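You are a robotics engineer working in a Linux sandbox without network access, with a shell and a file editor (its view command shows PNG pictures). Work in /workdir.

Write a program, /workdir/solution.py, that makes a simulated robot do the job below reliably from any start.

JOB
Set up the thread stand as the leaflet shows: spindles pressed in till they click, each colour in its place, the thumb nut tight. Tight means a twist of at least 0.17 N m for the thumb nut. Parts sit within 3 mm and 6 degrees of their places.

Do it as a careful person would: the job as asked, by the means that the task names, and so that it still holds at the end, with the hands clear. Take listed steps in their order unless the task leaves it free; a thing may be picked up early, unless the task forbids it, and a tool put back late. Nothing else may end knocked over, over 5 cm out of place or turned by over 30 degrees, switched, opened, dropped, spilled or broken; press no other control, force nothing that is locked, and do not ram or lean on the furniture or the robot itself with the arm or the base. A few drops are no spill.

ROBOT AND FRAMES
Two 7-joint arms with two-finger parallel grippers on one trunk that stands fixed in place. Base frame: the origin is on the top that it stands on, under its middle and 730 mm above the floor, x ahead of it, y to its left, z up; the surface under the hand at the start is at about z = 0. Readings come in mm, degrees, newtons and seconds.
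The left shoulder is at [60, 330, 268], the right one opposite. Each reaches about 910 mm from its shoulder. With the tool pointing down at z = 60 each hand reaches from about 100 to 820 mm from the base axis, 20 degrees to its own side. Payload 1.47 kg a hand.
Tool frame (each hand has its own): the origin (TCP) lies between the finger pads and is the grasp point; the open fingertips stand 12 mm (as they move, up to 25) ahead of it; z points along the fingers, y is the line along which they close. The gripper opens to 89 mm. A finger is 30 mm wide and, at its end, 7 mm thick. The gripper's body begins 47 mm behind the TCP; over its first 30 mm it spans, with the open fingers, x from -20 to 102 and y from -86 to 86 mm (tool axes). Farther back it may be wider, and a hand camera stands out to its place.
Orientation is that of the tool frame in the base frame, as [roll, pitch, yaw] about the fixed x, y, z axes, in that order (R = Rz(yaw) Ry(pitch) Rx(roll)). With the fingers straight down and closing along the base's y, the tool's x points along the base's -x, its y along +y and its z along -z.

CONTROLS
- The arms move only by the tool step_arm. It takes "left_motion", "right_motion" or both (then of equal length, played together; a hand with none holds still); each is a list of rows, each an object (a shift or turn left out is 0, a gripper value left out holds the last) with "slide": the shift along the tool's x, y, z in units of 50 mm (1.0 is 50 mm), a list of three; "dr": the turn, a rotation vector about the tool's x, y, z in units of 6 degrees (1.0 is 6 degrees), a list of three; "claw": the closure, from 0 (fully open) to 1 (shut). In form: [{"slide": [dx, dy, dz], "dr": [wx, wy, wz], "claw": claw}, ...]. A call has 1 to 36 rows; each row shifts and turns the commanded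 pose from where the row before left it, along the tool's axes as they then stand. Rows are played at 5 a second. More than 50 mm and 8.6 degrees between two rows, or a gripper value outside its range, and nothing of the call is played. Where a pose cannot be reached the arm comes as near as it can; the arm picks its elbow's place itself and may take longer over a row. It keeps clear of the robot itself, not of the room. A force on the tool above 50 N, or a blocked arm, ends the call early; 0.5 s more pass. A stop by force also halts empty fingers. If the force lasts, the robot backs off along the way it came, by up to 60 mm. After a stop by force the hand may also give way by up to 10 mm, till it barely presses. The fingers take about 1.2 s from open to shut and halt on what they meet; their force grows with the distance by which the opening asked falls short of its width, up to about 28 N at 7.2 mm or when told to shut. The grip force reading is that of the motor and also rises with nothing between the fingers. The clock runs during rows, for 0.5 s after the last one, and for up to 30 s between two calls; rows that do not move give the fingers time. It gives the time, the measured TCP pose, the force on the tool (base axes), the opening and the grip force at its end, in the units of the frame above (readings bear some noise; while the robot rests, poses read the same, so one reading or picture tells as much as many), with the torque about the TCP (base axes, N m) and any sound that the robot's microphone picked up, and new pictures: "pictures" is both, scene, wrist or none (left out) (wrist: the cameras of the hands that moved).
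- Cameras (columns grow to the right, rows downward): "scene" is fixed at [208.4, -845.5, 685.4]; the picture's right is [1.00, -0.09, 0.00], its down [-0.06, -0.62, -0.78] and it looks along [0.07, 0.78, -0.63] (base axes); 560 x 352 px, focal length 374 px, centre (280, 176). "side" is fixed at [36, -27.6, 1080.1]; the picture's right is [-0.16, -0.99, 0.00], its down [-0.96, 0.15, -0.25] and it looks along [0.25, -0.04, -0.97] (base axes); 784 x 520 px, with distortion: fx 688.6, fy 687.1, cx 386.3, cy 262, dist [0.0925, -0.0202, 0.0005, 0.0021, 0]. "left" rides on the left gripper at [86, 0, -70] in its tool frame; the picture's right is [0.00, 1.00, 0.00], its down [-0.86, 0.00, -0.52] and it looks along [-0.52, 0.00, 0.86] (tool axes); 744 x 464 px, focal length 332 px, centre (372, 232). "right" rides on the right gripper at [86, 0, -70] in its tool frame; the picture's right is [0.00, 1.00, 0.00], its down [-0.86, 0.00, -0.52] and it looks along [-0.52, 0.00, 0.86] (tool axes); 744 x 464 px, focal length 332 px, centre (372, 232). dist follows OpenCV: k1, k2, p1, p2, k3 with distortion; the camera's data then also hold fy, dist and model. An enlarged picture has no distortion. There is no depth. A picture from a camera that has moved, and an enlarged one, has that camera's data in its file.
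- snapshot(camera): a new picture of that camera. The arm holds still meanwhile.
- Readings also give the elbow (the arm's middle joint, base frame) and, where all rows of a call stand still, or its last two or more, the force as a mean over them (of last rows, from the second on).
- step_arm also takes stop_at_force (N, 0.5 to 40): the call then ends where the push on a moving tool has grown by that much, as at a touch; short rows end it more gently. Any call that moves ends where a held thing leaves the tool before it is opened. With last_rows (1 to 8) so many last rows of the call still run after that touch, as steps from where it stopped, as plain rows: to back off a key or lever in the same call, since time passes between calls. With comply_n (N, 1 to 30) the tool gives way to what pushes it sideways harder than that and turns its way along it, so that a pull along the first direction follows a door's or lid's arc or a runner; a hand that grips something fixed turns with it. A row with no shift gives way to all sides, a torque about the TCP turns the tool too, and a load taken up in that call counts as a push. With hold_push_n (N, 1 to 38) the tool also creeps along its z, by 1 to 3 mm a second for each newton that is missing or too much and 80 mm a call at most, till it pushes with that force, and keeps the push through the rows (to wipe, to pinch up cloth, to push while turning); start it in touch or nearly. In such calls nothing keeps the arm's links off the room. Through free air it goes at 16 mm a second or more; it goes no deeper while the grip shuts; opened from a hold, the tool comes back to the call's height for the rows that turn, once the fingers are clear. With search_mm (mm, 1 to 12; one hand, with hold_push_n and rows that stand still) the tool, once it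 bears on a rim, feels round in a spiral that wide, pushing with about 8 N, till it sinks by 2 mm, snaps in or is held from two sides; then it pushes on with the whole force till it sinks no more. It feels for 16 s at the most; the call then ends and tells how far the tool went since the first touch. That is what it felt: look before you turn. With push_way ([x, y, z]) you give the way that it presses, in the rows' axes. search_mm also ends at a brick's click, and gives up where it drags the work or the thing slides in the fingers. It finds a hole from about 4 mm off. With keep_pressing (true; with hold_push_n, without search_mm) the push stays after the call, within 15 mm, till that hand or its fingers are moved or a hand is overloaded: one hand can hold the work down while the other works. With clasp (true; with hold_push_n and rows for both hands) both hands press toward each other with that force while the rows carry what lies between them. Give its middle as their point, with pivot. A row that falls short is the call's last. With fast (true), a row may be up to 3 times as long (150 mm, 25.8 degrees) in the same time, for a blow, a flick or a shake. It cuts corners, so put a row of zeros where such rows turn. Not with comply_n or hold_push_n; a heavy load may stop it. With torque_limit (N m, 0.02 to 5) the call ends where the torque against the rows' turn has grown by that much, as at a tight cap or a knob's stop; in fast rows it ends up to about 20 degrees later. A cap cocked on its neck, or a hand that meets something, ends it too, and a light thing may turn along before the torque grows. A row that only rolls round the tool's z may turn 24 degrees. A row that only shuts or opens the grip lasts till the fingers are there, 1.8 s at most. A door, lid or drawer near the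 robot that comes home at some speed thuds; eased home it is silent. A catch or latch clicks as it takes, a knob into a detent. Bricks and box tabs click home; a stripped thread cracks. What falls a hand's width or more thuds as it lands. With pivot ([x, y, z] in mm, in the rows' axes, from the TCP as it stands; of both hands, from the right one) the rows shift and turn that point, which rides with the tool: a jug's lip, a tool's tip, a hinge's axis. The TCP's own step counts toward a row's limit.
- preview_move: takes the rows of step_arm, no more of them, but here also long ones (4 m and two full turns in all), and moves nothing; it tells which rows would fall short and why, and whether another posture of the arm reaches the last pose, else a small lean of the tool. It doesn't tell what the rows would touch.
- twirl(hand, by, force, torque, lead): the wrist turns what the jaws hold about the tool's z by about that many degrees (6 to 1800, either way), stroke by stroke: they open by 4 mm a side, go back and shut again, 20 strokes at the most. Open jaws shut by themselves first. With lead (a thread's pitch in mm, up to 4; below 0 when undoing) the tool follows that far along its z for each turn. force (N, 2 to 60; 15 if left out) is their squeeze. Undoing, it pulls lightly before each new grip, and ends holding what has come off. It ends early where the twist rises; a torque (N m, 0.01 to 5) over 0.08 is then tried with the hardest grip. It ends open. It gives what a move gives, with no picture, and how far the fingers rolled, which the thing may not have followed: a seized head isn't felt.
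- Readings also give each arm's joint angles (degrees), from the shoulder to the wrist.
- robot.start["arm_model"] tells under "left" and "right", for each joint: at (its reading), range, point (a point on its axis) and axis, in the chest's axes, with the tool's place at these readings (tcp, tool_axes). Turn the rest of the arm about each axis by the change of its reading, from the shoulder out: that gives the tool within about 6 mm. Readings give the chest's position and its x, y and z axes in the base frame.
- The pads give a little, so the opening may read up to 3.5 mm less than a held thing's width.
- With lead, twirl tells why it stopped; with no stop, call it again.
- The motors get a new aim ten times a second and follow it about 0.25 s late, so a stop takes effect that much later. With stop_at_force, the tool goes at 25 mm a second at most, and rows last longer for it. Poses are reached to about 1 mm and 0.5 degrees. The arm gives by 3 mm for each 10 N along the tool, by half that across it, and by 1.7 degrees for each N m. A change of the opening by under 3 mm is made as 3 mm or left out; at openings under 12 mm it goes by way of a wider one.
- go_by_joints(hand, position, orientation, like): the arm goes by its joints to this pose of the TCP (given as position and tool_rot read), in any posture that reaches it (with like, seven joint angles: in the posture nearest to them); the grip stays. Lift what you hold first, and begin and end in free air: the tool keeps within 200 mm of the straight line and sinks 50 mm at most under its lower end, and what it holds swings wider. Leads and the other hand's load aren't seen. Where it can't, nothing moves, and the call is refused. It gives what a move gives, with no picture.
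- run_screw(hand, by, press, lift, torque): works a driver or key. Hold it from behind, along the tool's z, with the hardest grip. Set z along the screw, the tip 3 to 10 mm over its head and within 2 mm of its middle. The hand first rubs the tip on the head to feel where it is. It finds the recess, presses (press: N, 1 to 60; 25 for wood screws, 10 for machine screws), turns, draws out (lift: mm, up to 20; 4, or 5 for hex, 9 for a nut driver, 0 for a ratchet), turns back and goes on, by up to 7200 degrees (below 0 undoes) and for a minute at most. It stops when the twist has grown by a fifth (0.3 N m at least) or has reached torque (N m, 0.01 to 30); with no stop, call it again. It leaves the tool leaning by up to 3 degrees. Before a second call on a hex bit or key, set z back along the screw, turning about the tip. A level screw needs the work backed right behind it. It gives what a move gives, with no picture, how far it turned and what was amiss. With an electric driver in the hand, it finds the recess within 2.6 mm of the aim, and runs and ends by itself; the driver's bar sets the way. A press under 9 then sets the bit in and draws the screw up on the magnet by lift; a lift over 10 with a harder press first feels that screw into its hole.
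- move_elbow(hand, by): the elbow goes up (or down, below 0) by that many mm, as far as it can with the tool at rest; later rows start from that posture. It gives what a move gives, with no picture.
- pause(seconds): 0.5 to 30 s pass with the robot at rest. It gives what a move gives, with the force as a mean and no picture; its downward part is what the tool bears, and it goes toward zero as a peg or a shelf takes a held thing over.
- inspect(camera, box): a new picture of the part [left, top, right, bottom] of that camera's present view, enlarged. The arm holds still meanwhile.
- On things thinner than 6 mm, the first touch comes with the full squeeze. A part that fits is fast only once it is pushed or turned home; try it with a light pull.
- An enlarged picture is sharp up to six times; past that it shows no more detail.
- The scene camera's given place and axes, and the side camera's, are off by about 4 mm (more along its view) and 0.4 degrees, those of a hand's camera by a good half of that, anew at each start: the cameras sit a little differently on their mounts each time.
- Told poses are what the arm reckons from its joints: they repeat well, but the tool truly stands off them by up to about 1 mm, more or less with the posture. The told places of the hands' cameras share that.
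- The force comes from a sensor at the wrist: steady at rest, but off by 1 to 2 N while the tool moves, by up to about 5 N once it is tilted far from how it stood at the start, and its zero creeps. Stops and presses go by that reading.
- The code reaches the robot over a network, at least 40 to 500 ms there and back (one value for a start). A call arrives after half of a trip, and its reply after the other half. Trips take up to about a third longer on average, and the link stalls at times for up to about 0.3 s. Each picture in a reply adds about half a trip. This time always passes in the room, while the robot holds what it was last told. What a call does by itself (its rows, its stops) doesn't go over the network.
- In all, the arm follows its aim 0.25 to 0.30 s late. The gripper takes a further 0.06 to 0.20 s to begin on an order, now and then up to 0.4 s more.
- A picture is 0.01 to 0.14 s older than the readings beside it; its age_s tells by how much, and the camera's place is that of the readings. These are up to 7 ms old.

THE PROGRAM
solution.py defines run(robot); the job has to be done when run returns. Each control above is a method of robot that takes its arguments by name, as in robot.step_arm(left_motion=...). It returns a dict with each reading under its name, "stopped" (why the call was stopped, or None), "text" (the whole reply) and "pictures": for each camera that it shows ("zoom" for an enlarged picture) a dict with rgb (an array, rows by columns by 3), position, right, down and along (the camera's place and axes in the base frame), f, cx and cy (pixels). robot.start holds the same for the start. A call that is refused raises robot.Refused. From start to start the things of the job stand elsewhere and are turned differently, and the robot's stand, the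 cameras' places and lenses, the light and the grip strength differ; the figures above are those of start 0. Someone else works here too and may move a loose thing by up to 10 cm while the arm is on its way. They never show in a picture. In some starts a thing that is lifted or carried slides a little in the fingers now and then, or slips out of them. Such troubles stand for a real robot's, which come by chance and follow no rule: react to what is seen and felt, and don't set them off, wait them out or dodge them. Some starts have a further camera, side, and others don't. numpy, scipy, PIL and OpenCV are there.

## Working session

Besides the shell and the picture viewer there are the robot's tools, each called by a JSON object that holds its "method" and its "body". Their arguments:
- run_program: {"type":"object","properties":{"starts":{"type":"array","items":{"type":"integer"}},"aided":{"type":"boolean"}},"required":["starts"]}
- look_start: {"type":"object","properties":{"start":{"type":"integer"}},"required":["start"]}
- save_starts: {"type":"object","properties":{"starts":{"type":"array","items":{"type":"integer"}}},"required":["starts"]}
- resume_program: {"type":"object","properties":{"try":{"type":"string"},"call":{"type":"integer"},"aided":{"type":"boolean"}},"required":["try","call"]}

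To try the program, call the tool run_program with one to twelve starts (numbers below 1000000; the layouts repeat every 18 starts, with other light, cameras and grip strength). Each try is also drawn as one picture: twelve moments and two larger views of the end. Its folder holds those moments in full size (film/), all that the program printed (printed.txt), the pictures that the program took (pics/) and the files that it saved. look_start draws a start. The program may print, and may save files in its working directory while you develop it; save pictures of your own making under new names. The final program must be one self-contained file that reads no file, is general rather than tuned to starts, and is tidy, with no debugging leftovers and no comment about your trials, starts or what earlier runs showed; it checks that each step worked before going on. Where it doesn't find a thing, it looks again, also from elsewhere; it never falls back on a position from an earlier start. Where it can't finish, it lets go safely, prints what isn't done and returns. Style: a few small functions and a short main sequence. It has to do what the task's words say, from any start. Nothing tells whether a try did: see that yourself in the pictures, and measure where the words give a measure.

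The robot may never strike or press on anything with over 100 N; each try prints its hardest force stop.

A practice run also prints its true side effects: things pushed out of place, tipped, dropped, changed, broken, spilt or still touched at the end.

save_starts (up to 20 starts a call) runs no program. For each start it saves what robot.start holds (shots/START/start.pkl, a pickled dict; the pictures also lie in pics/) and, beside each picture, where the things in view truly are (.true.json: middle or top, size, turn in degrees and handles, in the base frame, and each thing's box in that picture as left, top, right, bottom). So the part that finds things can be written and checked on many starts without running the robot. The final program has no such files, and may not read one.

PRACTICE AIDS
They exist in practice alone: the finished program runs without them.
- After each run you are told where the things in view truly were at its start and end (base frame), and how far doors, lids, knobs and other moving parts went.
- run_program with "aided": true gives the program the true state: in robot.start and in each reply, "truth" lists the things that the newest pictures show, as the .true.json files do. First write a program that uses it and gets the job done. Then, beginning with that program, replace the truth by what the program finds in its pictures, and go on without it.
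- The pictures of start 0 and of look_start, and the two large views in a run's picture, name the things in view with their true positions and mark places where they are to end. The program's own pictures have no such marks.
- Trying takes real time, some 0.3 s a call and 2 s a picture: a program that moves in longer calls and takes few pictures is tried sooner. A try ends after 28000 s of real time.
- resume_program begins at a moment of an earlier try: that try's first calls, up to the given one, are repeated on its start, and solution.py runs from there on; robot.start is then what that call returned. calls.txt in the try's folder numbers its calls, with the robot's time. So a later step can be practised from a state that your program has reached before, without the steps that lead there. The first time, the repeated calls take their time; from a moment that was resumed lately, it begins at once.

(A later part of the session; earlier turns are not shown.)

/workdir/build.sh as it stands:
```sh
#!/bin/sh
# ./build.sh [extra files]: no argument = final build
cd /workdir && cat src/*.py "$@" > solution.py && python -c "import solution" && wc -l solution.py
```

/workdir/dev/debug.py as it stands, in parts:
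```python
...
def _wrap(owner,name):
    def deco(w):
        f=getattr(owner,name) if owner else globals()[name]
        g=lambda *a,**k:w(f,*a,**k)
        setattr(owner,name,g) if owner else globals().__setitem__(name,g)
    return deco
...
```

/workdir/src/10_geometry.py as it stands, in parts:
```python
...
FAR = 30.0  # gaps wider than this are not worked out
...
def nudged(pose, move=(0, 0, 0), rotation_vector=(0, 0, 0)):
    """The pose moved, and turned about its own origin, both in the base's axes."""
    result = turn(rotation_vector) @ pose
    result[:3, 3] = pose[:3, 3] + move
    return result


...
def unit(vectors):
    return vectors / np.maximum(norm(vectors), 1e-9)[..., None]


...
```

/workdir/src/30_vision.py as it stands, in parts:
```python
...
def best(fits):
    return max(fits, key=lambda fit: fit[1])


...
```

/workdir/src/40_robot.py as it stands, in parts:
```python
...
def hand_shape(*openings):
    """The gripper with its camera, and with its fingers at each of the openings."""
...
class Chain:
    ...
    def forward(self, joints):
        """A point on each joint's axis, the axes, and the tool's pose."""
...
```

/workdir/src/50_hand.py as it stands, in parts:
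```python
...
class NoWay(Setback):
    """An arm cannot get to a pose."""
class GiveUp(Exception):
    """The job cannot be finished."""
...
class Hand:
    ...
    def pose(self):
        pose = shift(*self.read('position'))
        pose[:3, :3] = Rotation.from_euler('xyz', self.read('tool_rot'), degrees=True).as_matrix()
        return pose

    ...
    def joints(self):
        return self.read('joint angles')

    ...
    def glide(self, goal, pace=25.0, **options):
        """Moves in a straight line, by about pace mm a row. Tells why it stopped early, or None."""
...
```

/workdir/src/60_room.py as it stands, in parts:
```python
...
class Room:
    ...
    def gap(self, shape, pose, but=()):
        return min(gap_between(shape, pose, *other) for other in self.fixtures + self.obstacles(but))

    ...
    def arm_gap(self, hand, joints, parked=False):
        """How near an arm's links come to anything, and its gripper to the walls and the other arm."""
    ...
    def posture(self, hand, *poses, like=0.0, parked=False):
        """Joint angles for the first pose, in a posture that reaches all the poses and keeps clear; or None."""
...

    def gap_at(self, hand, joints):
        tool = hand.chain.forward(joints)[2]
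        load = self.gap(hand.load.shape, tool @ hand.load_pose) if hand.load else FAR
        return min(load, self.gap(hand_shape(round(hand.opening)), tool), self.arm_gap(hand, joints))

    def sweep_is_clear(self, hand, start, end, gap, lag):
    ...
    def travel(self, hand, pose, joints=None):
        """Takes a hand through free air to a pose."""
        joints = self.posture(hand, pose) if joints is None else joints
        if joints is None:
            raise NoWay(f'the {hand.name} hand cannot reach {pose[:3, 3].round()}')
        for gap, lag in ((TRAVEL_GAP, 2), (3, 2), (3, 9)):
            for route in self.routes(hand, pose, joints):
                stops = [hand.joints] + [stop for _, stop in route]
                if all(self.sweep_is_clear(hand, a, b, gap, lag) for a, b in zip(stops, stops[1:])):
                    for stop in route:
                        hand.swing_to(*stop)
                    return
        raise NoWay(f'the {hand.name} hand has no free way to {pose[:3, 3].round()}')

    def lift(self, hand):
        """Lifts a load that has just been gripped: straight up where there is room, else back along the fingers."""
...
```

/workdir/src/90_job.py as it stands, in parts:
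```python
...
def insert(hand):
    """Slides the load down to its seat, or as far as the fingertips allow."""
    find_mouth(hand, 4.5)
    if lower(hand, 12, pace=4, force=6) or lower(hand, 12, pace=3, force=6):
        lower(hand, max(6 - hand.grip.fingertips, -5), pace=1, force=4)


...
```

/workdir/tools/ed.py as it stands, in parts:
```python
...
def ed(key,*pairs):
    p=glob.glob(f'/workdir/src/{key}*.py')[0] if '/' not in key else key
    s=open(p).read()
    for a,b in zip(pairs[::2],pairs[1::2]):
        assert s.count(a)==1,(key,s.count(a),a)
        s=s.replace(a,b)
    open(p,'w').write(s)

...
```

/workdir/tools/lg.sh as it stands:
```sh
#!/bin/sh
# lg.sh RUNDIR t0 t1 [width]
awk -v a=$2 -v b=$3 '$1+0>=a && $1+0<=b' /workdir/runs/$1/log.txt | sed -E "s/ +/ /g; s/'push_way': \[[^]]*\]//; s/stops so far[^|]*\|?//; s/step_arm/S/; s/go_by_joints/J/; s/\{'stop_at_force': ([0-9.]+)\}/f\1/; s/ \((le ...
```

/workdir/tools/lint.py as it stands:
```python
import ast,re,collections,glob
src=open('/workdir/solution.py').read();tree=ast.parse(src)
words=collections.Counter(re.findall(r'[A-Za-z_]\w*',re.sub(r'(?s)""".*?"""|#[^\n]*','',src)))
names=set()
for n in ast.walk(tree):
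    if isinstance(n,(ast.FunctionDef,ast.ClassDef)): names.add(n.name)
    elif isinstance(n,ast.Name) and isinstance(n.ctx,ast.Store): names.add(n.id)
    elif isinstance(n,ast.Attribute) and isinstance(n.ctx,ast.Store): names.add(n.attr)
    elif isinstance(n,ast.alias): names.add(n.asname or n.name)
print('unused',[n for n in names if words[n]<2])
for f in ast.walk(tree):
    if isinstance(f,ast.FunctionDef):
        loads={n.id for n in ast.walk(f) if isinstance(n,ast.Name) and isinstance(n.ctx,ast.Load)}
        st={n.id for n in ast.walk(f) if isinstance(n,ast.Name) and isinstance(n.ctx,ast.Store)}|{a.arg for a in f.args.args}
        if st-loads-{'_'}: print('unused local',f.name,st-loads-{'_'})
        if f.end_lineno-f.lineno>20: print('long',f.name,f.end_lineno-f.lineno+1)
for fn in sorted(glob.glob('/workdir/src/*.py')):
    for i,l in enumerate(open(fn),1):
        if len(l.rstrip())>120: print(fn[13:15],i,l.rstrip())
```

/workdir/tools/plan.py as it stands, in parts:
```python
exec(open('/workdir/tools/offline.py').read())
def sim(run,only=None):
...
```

```bash
cd /workdir && cat > /tmp/e.py <<'EOF'
import sys; sys.path.insert(0,'/workdir/tools')
from ed import *
ed('60','''    def gap_at(self, hand, joints):
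        tool = hand.chain.forward(joints)[2]
        load = self.gap(hand.load.shape, tool @ hand.load_pose) if hand.load else FAR
        return min(load, self.gap(hand_shape(round(hand.opening)), tool), self.arm_gap(hand, joints))
''','''    def tool_gap(self, hand, tool):
        load = self.gap(hand.load.shape, tool @ hand.load_pose) if hand.load else FAR
        return min(load, self.gap(hand_shape(round(hand.opening)), tool))

    def gap_at(self, hand, joints):
        return min(self.tool_gap(hand, hand.chain.forward(joints)[2]), self.arm_gap(hand, joints))
''',
'''                    return
        raise NoWay(f'the {hand.name} hand has no free way to {pose[:3, 3].round()}')
''','''                    return
        if not self.back_away(hand):
            raise NoWay(f'the {hand.name} hand has no free way to {pose[:3, 3].round()}')
        self.travel(hand, pose, joints)

    def back_away(self, hand):
        """Moves a hand that is hemmed in a little, the way that gains it most room. Tells whether there is one."""
        start, options = self.tool_gap(hand, hand.aim), []
        for way in product((-1, 0, 1), (-1, 0, 1), (0.1, 1)):
            stops = [nudged(hand.aim, length * unit(np.array(way))) for length in (5, 10, 20, 30)]
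            gains = [self.tool_gap(hand, stop) - start for stop in stops]
            if min(gains) > -0.5 and gains[-1] > 3 and self.posture(hand, *stops, like=hand.joints[2]) is not None:
                options.append((stops[-1], sum(gains)))
        return bool(options) and not hand.glide(best(options)[0], pace=4, stop_at_force=5)
''')
EOF
python /tmp/e.py; grep -n "def best" -A4 src/*.py
cat > dev/skipdone.py <<'EOF'

@_wrap(Job,'persist')
def _(f,s,step,part):
    if not part.done or step!=s.fit: f(s,step,part)
EOF
cat > dev/stop1.py <<'EOF'

@_wrap(Job,'persist')
def _(f,s,step,part):
    if not part.done: f(s,step,part);raise GiveUp('test over')
EOF
python tools/resume.py 025_start95 423.4 dev/stop1.py; cat src/70_finder.py src/45_kinds.py
```

```text
src/30_vision.py:206:def best(fits):
src/30_vision.py-207-    return max(fits, key=lambda fit: fit[1])
src/30_vision.py-208-
src/30_vision.py-209-
src/30_vision.py-210-def gauss_newton(residuals, values, step=1e-3):
1912 solution.py
resume 025_start95 call ['216', '423.4', 's', 'step_arm'] leave 423.4


# ------------------------------------------------------------------ finding things

AGREES = 0.55  # the share of its outline that has to lie on edges for a thing to count as found
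SIDES = ((-90, 0), (90, 0), (0, 0))
TABLE_TILES = [np.array([x, y, BOARD_TOP]) for x in (130, 290, 450) for y in range(-540, 451, 165)]


def search(picture, thing, centre, half_width, step):
    """Tries a thing's resting poses all over a square of the table. Gives (pose, score) pairs, the likeliest first."""
    shape, scale = thing.shape, picture.scale(centre)
    mask, edges = picture.colours[thing.colour] * picture.uncovered, picture.edge_maps(0.5 * step * scale)
    to_colour = np.pad(cv2.distanceTransform((mask == 0).astype(np.uint8), cv2.DIST_L2, 3), 1, mode='edge') / scale
    mask, found, offsets = np.pad(mask, 1, constant_values=0.6), [], grid(min(10 * step, half_width), step)
    for tile, rest in product(grid(half_width + 10 * step, 21 * step) + centre * (X + Y), thing.kind.rests):
        pose = shift(*tile) @ rest
        spots = offsets[to_colour[picture.cells(apply(pose, shape.core.mean(0)) + offsets)] < 9 + thing.kind.step]
        if len(spots):
            skin = apply(pose, some(shape.skin(apply(inverse(pose), picture.eye)), 30))
            shares = mask[picture.cells(skin + spots[:, None])].sum(1) / max(len(skin), 3)
            spots, shares = spots[shares > 0.3], shares[shares > 0.3]
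        if len(spots):
            points, directions = (some(rows, 100) for rows in picture.contour(shape, pose))
            on_edges = edges[(picture.ways(points, directions), *picture.cells(points + spots[:, None]))].mean(1)
            scores = on_edges * np.sqrt(shares)
            found.append((nudged(pose, spots[scores.argmax()]), scores.max()))
    return sorted(found, key=lambda fit: -fit[1])


def colour_share(picture, thing, pose):
    skin = apply(pose, thing.shape.skin(apply(inverse(pose), picture.eye)))
    skin = skin[picture.shows(skin)]
    return sample(picture.colours[thing.colour], picture.project(skin)).sum() / max(len(skin), 4) if len(skin) else 0


def fit_thing(pictures, thing, guess, loose=False):
    """A thing's pose near the guess, and how well it agrees with the pictures: not at all if its colour is missing."""
    if thing.host is None:
        spread = LOOSE if loose else (4, 4, 1, 0.1, 0.1, 2)
        pose, agreement = fit_edges(pictures, thing.shape, guess, spread, in_view=0.3)
    elif thing.is_rod and tilt_of(guess) % 170 < 10:
        foot = min(thing.kind.alike(guess), key=lambda pose: pose[2, 3])
        pose, agreement = fit_edges(pictures, thing.shape, guess, (2, 2, 0.7, 0.7, 0.7, 3), foot, in_view=0.4)
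    else:
        spread = (4, 4, 4, 8, 8, 4) if loose else (2.5, 2.5, 1, *[60 / thing.shape.radius] * 2, 3)
        pose, agreement = fit_edges(pictures, thing.shape, guess, spread, in_view=0.6)
    coloured = thing.is_rod or max(colour_share(picture, thing, pose) for picture in pictures) > 0.4
    return pose, agreement * coloured


class Finder:
    """Keeps the things' poses up to date from the hand cameras' pictures."""

    def __init__(self, room):
        self.room = room

    def screens(self, but):
        return [(thing.shape, thing.pose) for thing in self.room.things
                if not (thing.lost or thing is but or thing.base and thing.base.lost)] + self.room.fixtures[1:]

    def look(self, hand, points=None, border=8.0, at=None):
        """A picture in which all that is known counts as a screen, save the thing looked at."""
        return hand.look(points, border, self.screens(at))

    def view(self, hand, point, side=0, pitch=0, distance=290):
        """Aims a hand's camera at a point, from about that side as seen from the shoulder. Tells whether it could."""
        heading = np.degrees(np.arctan2(*(point - hand.chain.shoulder)[1::-1]))
        for aside, farther, less in product((0, -25, 25), (0, 50, 110), (0, 15, -25, 30, -50)):
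            tool = tool_turn(heading + side + aside, pitch - less)
            tool[:3, 3] = point - apply(tool @ hand.mount, Z * (distance + farther))
            if self.room.gap(hand_shape(OPEN), tool) > 2 * TRAVEL_GAP:
                with suppress(NoWay):
                    self.room.travel(hand, tool)
                    if not hand.load:
                        hand.set_opening(OPEN)
                    return True
        return False

    def circle(self, hand, thing, pose, sides):
        """Pictures of a thing at a pose, from each (side, pitch) that can be reached."""
        return [self.look(hand, apply(pose, thing.shape.corners), 15, at=thing)
                for side in sides if self.view(hand, apply(pose, thing.shape.middle), *side)]

    def calibrate(self, hand, stand):
        """Finds how the camera truly sits on the hand, from views of the stand."""
        self.room.park(self.room.other(hand))
        pictures = self.circle(hand, stand, stand.pose, ((-100, 0), (0, 25), (20, -15), (100, 0)))
        agreements = [fit_edges([picture], stand.shape, stand.pose, LOOSE)[1] for picture in pictures]
        if len(pictures) < 2 or min(agreements) < 0.5:
            raise stand.doubt('is not where it was')
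        offset, stand.pose = fit_mount(pictures, stand.shape, stand.pose)
        hand.mount = hand.mount @ offset

    def settled(self, thing, pose, eye, most):
        """The pose moved along the line of sight until the thing rests on what is under it, if that is within most."""
        shape = thing.shape
        if thing.host is None:
            return nudged(pose, (eye - pose[:3, 3]) * pose[2, 3] / (pose[2, 3] - eye[2]), swing(pose[:3, 2], Z))
        if thing.is_rod and tilt_of(pose) % 170 < 10:
            return pose
        if np.radians(tilt_of(pose)) * np.ptp(shape.corners[:, 0]) < 3:
            pose = nudged(pose @ shift(*shape.middle), rotation_vector=swing(pose[:3, 2], Z)) @ shift(*-shape.middle)
        for _ in range(3):
            points, sight = apply(pose, shape.feelers), apply(pose, shape.middle) - eye
            drop = (points[:, 2] - self.room.floor(points)).min()
            if abs(drop) < most:
                pose = nudged(pose, -sight * drop / min(sight[2], -0.5 * norm(sight)))
        return pose

    def confirm(self, hand, thing, *guesses):
        """Takes a thing as found if a new picture shows it close to one of the guesses."""
        picture = self.look(hand, np.vstack([apply(guess, thing.shape.corners) for guess in guesses]), at=thing)
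        pose, agreement = best(fit_thing([picture], thing, guess) for guess in guesses)
        if agreement > AGREES:
            self.room.update(thing, self.settled(thing, pose, picture.eye, 3))
        return agreement > AGREES

    def check_others(self, hand, but):
        """Raises a Setback if something that should be in plain view is not there."""
        picture = self.look(hand)
        for thing in self.room.things:
            if not (thing.lost or thing.base or thing is but) and norm(thing.middle - picture.eye) < 350:
                picture.screens = self.screens(thing)
                if picture.shows(picture.contour(thing.shape, thing.pose)[0]).mean() > 0.6:
                    if fit_edges([picture], thing.shape, thing.pose, (3, 3, 1, 1, 1, 1))[1] < 0.25:
                        raise thing.doubt('is not where it was')

    def candidates(self, hand, picture, thing, centre, half_width):
        """Looks closely at the likeliest places of a thing in a square of the table. Gives (pose, agreement) pairs."""
        tried, step = [], thing.kind.step
        for guess, score in search(picture, thing, centre, half_width, step):
            spot = apply(guess, thing.shape.middle)
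            is_new = all(norm(spot - other) > min(thing.shape.radius, 40) for other in tried)
            if score > 0.4 and len(tried) < 3 and is_new:
                tried.append(spot)
                close = self.look(hand, apply(guess, thing.shape.corners), 6 * step)
                guesses = [guess] + [pose for pose, _ in search(close, thing, spot, 5 * step, step / 2)[:3]]
                pose, agreement = best(fit_thing([close], thing, self.settled(thing, guess, close.eye, FAR), loose=True)
                                       for guess in guesses)
                yield self.settled(thing, pose, close.eye, FAR), agreement

    def scan(self, hand, centre, half_width, things):
        """Seeks the lost ones of the things in a square of the table, from where the hand is."""
        for thing in (thing for thing in things if thing.lost):
            picture = self.look(hand, centre + grid(half_width, half_width), 0)
            for pose, agreement in self.candidates(hand, picture, thing, centre, half_width):
                if agreement > AGREES:
                    self.room.update(thing, pose)
                    break

    def verify(self, hand, thing, guess):
        """Takes a thing as found if pictures from several sides all show it at one pose near the guess."""
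        pictures = [self.look(hand, apply(guess, thing.shape.corners), 15)] + self.circle(hand, thing, guess, SIDES)
        sight = unit(apply(guess, thing.shape.middle) - pictures[0].eye)
        pose, agreement = best(fit_thing(pictures, thing, nudged(guess, depth * sight), loose=True)
                               for depth in (0, -12, 12)[:1 if thing.host is None else 3])
        if agreement > AGREES:
            self.room.update(thing, self.settled(thing, pose, apply(pose, thing.shape.middle) + 300 * Z, 3))
        return agreement > AGREES

    def seek(self, thing):
        """Looks for a lost thing where it should be, then all over the table and from several sides."""
        near = apply(thing.hint, thing.shape.middle) * (X + Y) + BOARD_TOP * Z
        hand = self.room.hand_for(near)
        for side in SIDES[::-1] if thing.pose is not None else ():
            if self.view(hand, thing.middle, *side) and self.confirm(hand, thing, thing.pose, thing.hint):
                return
        tiles = sorted(TABLE_TILES, key=lambda tile: norm(tile - near))
        for side, tile in [*product((0, 80, -80), [near]), *product((0, -80), tiles[:6]), *product((20, 90), tiles)]:
            hand = self.room.hand_for(tile)
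            if self.view(hand, tile, side):
                fits = list(self.candidates(hand, self.look(hand, tile + grid(130, 130), 0), thing, tile, 130))
                if fits and best(fits)[1] > 0.5 and self.verify(hand, thing, best(fits)[0]):
                    return
        raise GiveUp(f'the {thing.name} is nowhere to be seen')


# ------------------------------------------------------------------ the things and their places

ROUND = 24  # the number of turns about its axis in which a round part is tried
PLAY = 8  # how much wider than a part the fingers are opened
HOVER = 16.0  # how high over its host a part is held to be measured
PITCHES = (0, 15, -15, 30, -30, 45, -45, 60, -60, 75, 90, -90, -120, -135, 150)


@dataclass
class Grip:
    """The tool's pose in a part's frame, the width between the pads, and how awkward that hold is."""
    tool: np.ndarray
    width: int
    cost: float = 0.0

    @property
    def pitch(self):
        return angle_between(self.tool[:3, 2], -Z)

    @property
    def fingertips(self):
        """The height of the fingers' lowest point over the part's bottom."""
        return apply(self.tool, finger_shape(self.width).corners)[:, 2].min()


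@dataclass(eq=False)
class Kind:
    """What the things of one make have in common."""
    shape: Shape
    step: float             # the spacing of the places at which it is sought
    tilts: tuple = (0,)     # the tilts at which it may come to rest
    levels: tuple = (4,)    # about how high its support may be
    faces: float = 180      # how far it may be turned away from the robot
    turns: int = 1          # in how many turns about its axis it is the same
    flips: bool = False     # whether either end may be up
    heights: tuple = ()     # points on its axis that may be gripped
    bites: tuple = ()       # where such a point may lie on the pads: aside from their middle, and in from their tips
    entry: float = 0        # how far it slides on or into its host
    peek: tuple = ()        # where it is held beside its place, so that the camera can tell it from its host
    steepest: float = 95    # the greatest pitch of a grip with which it is put in its place
    topples: float = 0      # let go at a smaller tilt than this it ends up standing; 0 if it cannot stand

    def resting(self, attitude, spot):
        """The pose with that attitude, its middle over the spot and its lowest point level with it."""
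        pose = attitude @ shift(*-self.shape.middle)
        return nudged(pose, spot - Z * apply(pose, self.shape.corners)[:, 2].min())

    @cached_property
    def rests(self):
        """Its resting poses over the origin."""
        poses = []
        for tilt, level in product(self.tilts, self.levels):
            sweep = np.sin(np.radians(tilt)) if self.turns == ROUND else 1
            count = 1 + int(sweep * self.faces / 45 * self.shape.radius / self.step)
            poses += [self.resting(turn(yaw * Z) @ turn(tilt * X), level * Z)
                      for yaw in np.linspace(-self.faces, self.faces, count, endpoint=False)]
        return poses

    def alike(self, pose):
        """The poses that come to the same as this one."""
        if self.turns == ROUND:
            pose = pose @ turn(-Z * np.degrees(np.arctan2(pose[2, 0], pose[2, 1])))
        ends = [np.eye(4), shift(*2 * self.shape.middle) @ DOWN][:1 + self.flips]
        return np.array([pose @ end @ turn(Z * 360 * k / self.turns) for end in ends for k in range(self.turns)])

    def can_be_fitted(self, hand, grip):
        """Whether a grip leaves its place in view and lets it go all the way down or, if it is a nut, be twirled."""
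        in_view = hand.sees(apply(inverse(grip.tool), -(self.entry + HOVER) * Z))
        in_line = self is not NUTS or norm(apply(grip.tool, 20 * Z)[:2]) < 2.5
        return grip.pitch < self.steepest and in_view and in_line and (self is not BOBBINS or grip.fingertips > 3.5)

    @cached_property
    def grips(self):
        grips, along = [], np.arange(-30, 31)
        for pitch, height, (aside, bite), side in product(PITCHES, self.heights, self.bites, (1, -1)):
            sine, cosine = np.sin(np.radians(pitch)), np.cos(np.radians(pitch))
            on_pad = (np.abs(side * aside + along * sine) <= 15) & (bite + along * cosine >= 0) | (along == 0)
            girths = self.shape.girths(height + along[on_pad])
            width = round(girths.max())
            cost = 0.4 * (self.heights.index(height) + self.bites.index((aside, bite))) + 9 / (girths > 0).sum()
            for yaw in (0, 180)[:1 + (self.turns == 1)] if aside or side > 0 else ():
                tool = shift(z=height) @ tool_turn(yaw, pitch) @ shift(-side * aside, 0, bite - tip_reach(width))
                if gap_between(hand_shape(width + PLAY), tool, self.shape, np.eye(4)) > 1:
                    grips.append(Grip(tool, width, cost))
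        return grips


STANDS = Kind(STAND, 8)
RACKS = Kind(RACK, 8, levels=(0,))
TRAYS = Kind(TRAY, 8, levels=(0,), faces=90)
LEAFLETS = Kind(LEAFLET, 8, levels=(7,), faces=20)
BOBBINS = Kind(BOBBIN, 2, (0, 30, 60, 90), (4, 24), turns=ROUND, flips=True,
               heights=(9.5, 7, 5), bites=((0, 4), (7, 2.5), (12, 2.5)), entry=15, steepest=50, topples=35)
SPINDLES = Kind(SPINDLE, 3, (90, 70), (4, 24), turns=ROUND, flips=True,
                heights=(85, 93, 70, 50), bites=((0, 13), (0, 2.8), (10, 1.6)), entry=12)
HOLDERS = Kind(HOLDER, 3, (0, 20, 70, 98, 125, 180), (4, 24), turns=ROUND,
               heights=(26, 17, 6), bites=((0, 8), (7, 8), (10, 5)), entry=88, steepest=50, topples=22)
CONES = Kind(CONE, 4, (0, 16, 45, 75, 98, 115), (4, 24), turns=ROUND,
             heights=(60, 45), bites=((0, 8), (10, 5)), entry=88, topples=12)
MASTS = Kind(MAST, 4, (90, 70, 110), (4, 24), turns=4, heights=(160, 130, 100), bites=((0, 18), (0, 4.5), (10, 3.3)),
             entry=30, peek=(18, 18))
BARS = Kind(BAR, 5, levels=(4, 20), heights=(4,), bites=((25, 2.8), (45, 2.8)),
            entry=18, peek=(0, -28), steepest=35, topples=5)
NUTS = Kind(NUT, 2, (0, 25, 75, 100, 155, 180), (4, 24), turns=ROUND,
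            heights=(15, 3), bites=((0, 6), (0, 3), (6, 3), (11, 3)), entry=10, steepest=6, topples=18)


@dataclass(eq=False)
class Thing:
    """A thing on the table."""
    name: str
    kind: Kind
    colour: str
    host: object = None     # the thing that a part goes on
    seat: object = None     # its place in the host's frame
    base: object = None     # the thing in which it is stuck at present
    pose: object = None     # where it was last seen, or is likely to be
    hint: object = None     # while it is lost: the pose about which to seek it
    done: bool = False

    @property
    def lost(self):
        return self.pose is None or self.hint is not None

    @property
    def shape(self):
        return self.kind.shape

    @property
    def middle(self):
        return apply(self.pose, self.shape.middle)

    @property
    def corners(self):
        return apply(self.pose, self.shape.corners)

    @property
    def place(self):
        return self.host.pose @ self.seat

    @property
    def offset(self):
        """A part's pose in the frame of its place."""
        return min(inverse(self.place) @ self.kind.alike(self.pose), key=lambda offset: -np.trace(offset))

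    @property
    def height(self):
        return self.offset[2, 3]

    @property
    def righted(self):
        """Its pose once it has rocked upright about its lowest point."""
        pivot = shift(*self.corners[self.corners[:, 2].argmin()])
        return pivot @ turn(swing(self.pose[:3, 2], Z)) @ inverse(pivot) @ self.pose

    @property
    def is_rod(self):
        return self.kind in (SPINDLES, MASTS)

    def doubt(self, why):
        """Marks the thing as lost, and gives the Setback to raise."""
        self.hint = self.pose if self.hint is None else self.hint
        return Setback(f'the {self.name} {why}')


def parts_in_order(stand):
    """The parts in the leaflet's order, and within each step from left to right."""
    def row(name, kind, colours, places, height):
        labels = colours if len(set(colours)) > 1 else ('left', 'middle', 'right')
        return [Thing(f'{label} {name}', kind, colour, stand, shift(*at, height))
                for label, colour, at in zip(labels, colours, places)]

    mast = Thing('mast', MASTS, 'steel', stand, shift(*SOCKET, PLATE_TOP))
    return [*row('bobbin', BOBBINS, ['red', 'blue'], PINS, PLATE_TOP),
            *row('spindle', SPINDLES, ['steel'] * 3, SEATS, PLATE_TOP),
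            *row('cone holder', HOLDERS, ['black'] * 3, SEATS, SEAT_TOP),
            *row('cone', CONES, ['red', 'yellow', 'blue'], SEATS, SEAT_TOP),
            mast,
            Thing('guide bar', BARS, 'black', mast, shift(z=180.4)),
            Thing('thumb nut', NUTS, 'yellow', mast, shift(z=188.4))]
```

{"method": "resume_program", "body": {"try": "025_start95", "call": 216, "aided": true}}

```text
start 95: the program ran to its end; ended at 472 s after 19 calls; force stops 0; side effects: none; picture: runs/026_start95/film.png
truly, at the start (base frame, mm): thread stand base middle [308.0, -30.0, 25.0], turned -8.0 degrees; cone holder middle [433.0, 223.0, 25.0], turned 175.0 degrees; red thread cone middle [321.0, -337.0, 47.0], turned -115.0 degrees; cone holder middle [448.0, 172.0, 22.0], turned -13.0 degrees; yellow thread cone middle [309.0, -421.0, 47.0], turned -84.0 degrees; cone holder middle [207.0, 270.0, 25.0], turned -56.0 degrees; blue thread cone middle [282.0, -242.0, 47.0], turned 34.0 degrees; red bobbin middle [194.0, -349.0, 14.0], turned 33.0 degrees; blue bobbin middle [238.0, -340.0, 14.0], turned -102.0 degrees; mast middle [394.0, 246.0, 107.0], turned -92.0 degrees; thread guide bar middle [399.0, -333.0, 25.0], turned -84.0 degrees; spindle middle [300.0, 265.0, 58.0], turned -92.0 degrees; spindle middle [297.0, 201.0, 58.0], turned -92.0 degrees; spindle middle [295.0, 136.0, 58.0], turned -92.0 degrees; thumb nut middle [410.0, 109.0, 19.0], turned -30.0 degrees; leaflet middle [580.0, -85.0, 133.0], turned -90.0 degrees
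truly, at the end (base frame, mm): thread stand base middle [308.0, -31.0, 25.0], turned -8.0 degrees; cone holder middle [433.0, 223.0, 25.0], turned 175.0 degrees; red thread cone middle [321.0, -337.0, 47.0], turned -115.0 degrees; cone holder middle [233.0, -31.0, 49.0], turned -68.0 degrees; yellow thread cone middle [309.0, -421.0, 47.0], turned -84.0 degrees; cone holder middle [207.0, 270.0, 25.0], turned -56.0 degrees; blue thread cone middle [282.0, -242.0, 47.0], turned 34.0 degrees; red bobbin middle [265.0, -72.0, 26.0], turned 107.0 degrees; blue bobbin middle [339.0, -82.0, 26.0], turned -35.0 degrees; mast middle [394.0, 246.0, 107.0], turned -92.0 degrees; thread guide bar middle [399.0, -333.0, 25.0], turned -84.0 degrees; spindle middle [381.0, -51.0, 70.0], turned -115.0 degrees; spindle middle [306.0, -40.0, 70.0], turned -114.0 degrees; spindle middle [232.0, -30.0, 70.0], turned -113.0 degrees; thumb nut middle [410.0, 109.0, 19.0], turned -30.0 degrees; parts board middle [315.0, -342.0, 10.0], turned -84.0 degrees
```

```bash
cd /workdir && tools/lg.sh 026_start95 420 480 160; ./build.sh; python tools/lint.py; cp -r src dev/src_v5
```

```text
 434.6 S left 8 f5 [474.1 188.7 108.2] F [ 0.5 -0.3 -0.1] T [0.04, 0.06, 0.01] o 27.50 
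 437.7 J left 0 [473.6 188.5 224.7] F [ 0.4 -0.3 -0.4] T [0.05, 0.07, 0.01] o 27.50 [ 16. 10. 0. 103. 5. 87. -3.] 
 440.6 J left 0 [232. -31.3 180.1] F [ 0.3 0. -0.3] T [0.0, 0.05, 0.01] o 27.50 [ 65. -10. 0. 136. -0. 53. -7.] 
 441.8 fit 1 measure_load HOLDER ag 0.99 [232.1 -31.8 136.7] t0.4 y-8 moved [ 0.1 -0.3 0.4] turned [-0.2 -0.1 -0. ] 0.3s
 441.8 fit 2 measure_load HOLDER ag 0.99 [232.1 -31.9 136.7] t0.4 y-8 moved [ 0.1 -0.3 0.5] turned [-0.2 -0.2 -0. ] 0.2s
 441.8 fit 3 measure_load HOLDER ag 0.99 [232.1 -31.9 136.7] t0.4 y-8 moved [ 0.1 -0.3 0.5] turned [-0.2 -0.2 -0. ] 0.4s
 441.8 fit 4 measure_hosts STAND ag 0.87 [307.3 -31.4 -0.1] t0.2 y-8 moved [-0.6 0.5 -0.9] turned [-0. -0. 0.1] 0.7s
 445.7 S left 2 [232.3 -30.4 171.9] F [ 0.2 0. -0.2] T [-0.02, 0.04, 0.03] o 27.50 
 447.1 S left 3 f4 [232. -30. 165.9] F [ 0.4 0. -0.3] T [-0.01, 0.07, 0.02] o 27.50 
 450.2 S left 11 f3.5 [232.2 -29.8 155.8] F [ 0.2 0. -0.1] T [0.0, 0.04, 0.02] o 27.50 
 450.2 lower left cone holder (81, 1, 3.5) True [ 0.9 0.5 81. ]
 454.6 S left 18 f6 [232.2 -30.7 87.5] F [0.2 0.1 0. ] T [-0.01, 0.05, 0.01] o 27.50 
 454.6 lower left cone holder (12,) True [ 0.9 -0.2 12.7]
 458.6 S left 18 f4 [232.4 -30.7 75.6] F [0.3 0. 0.5] T [0.0, 0.06, 0.02] o 27.50 stopped in row 15: FORCE
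 458.6 lower left cone holder (-5,) False [ 1.1 -0.2 0.8]
 460.0 S left 1 [232.4 -30.7 75.5] F [ 0.3 -0.2 0. ] T [0.01, 0.05, 0.02] o 35.70 
 462.6 S left 9 [232.1 -31.2 180.3] F [ 0.3 -0.1 -0.1] T [0.0, 0.05, 0.01] o 35.70 
 463.9 fit 5 confirm HOLDER ag 0.91 [231.8 -31.3 31.8] t0.6 y-8 moved [ 0.4 -0.3 0.1] turned [ 0.2 0.7 -0. ] 0.4s
 463.9 fit 6 confirm HOLDER ag 0.89 [232. -31.3 32.4] t0.5 y-8 moved [-0.5 -0.1 -0.1] turned [0.8 0.5 0.1] 0.4s
 463.9 confirm left cone holder True [232. -31.4 32. ] t0.0 y-8 err [-1. -0.4 0. ] tilt 0 offset [ 0.4 -0.3 0.2] t0.2 y-5
 463.9 PRINT Giving up: test over. Not fitted: middle cone holder, right cone holder, red cone, yellow cone, blue cone, mast, guide bar, thumb nut.
 469.9 J left 0 [357.3 372.2 530.4] F [ 0.2 0.1 -0.1] T [-0.04, 0.05, 0.02] o 35.70 [ -8. -31. 0. 97. 0. 102. 0.] 
 471.7 J left 0 [357.4 371.5 380.3] F [ 0.3 0. -0.1] T [-0.02, 0.05, 0.02] o 35.70 [ -8. -44. 0. 132. 0. 80. 0.] 
 471.7 END cpu 14.10
1797 solution.py
unused ['run']
long fit_edges 25
long stance 24
```

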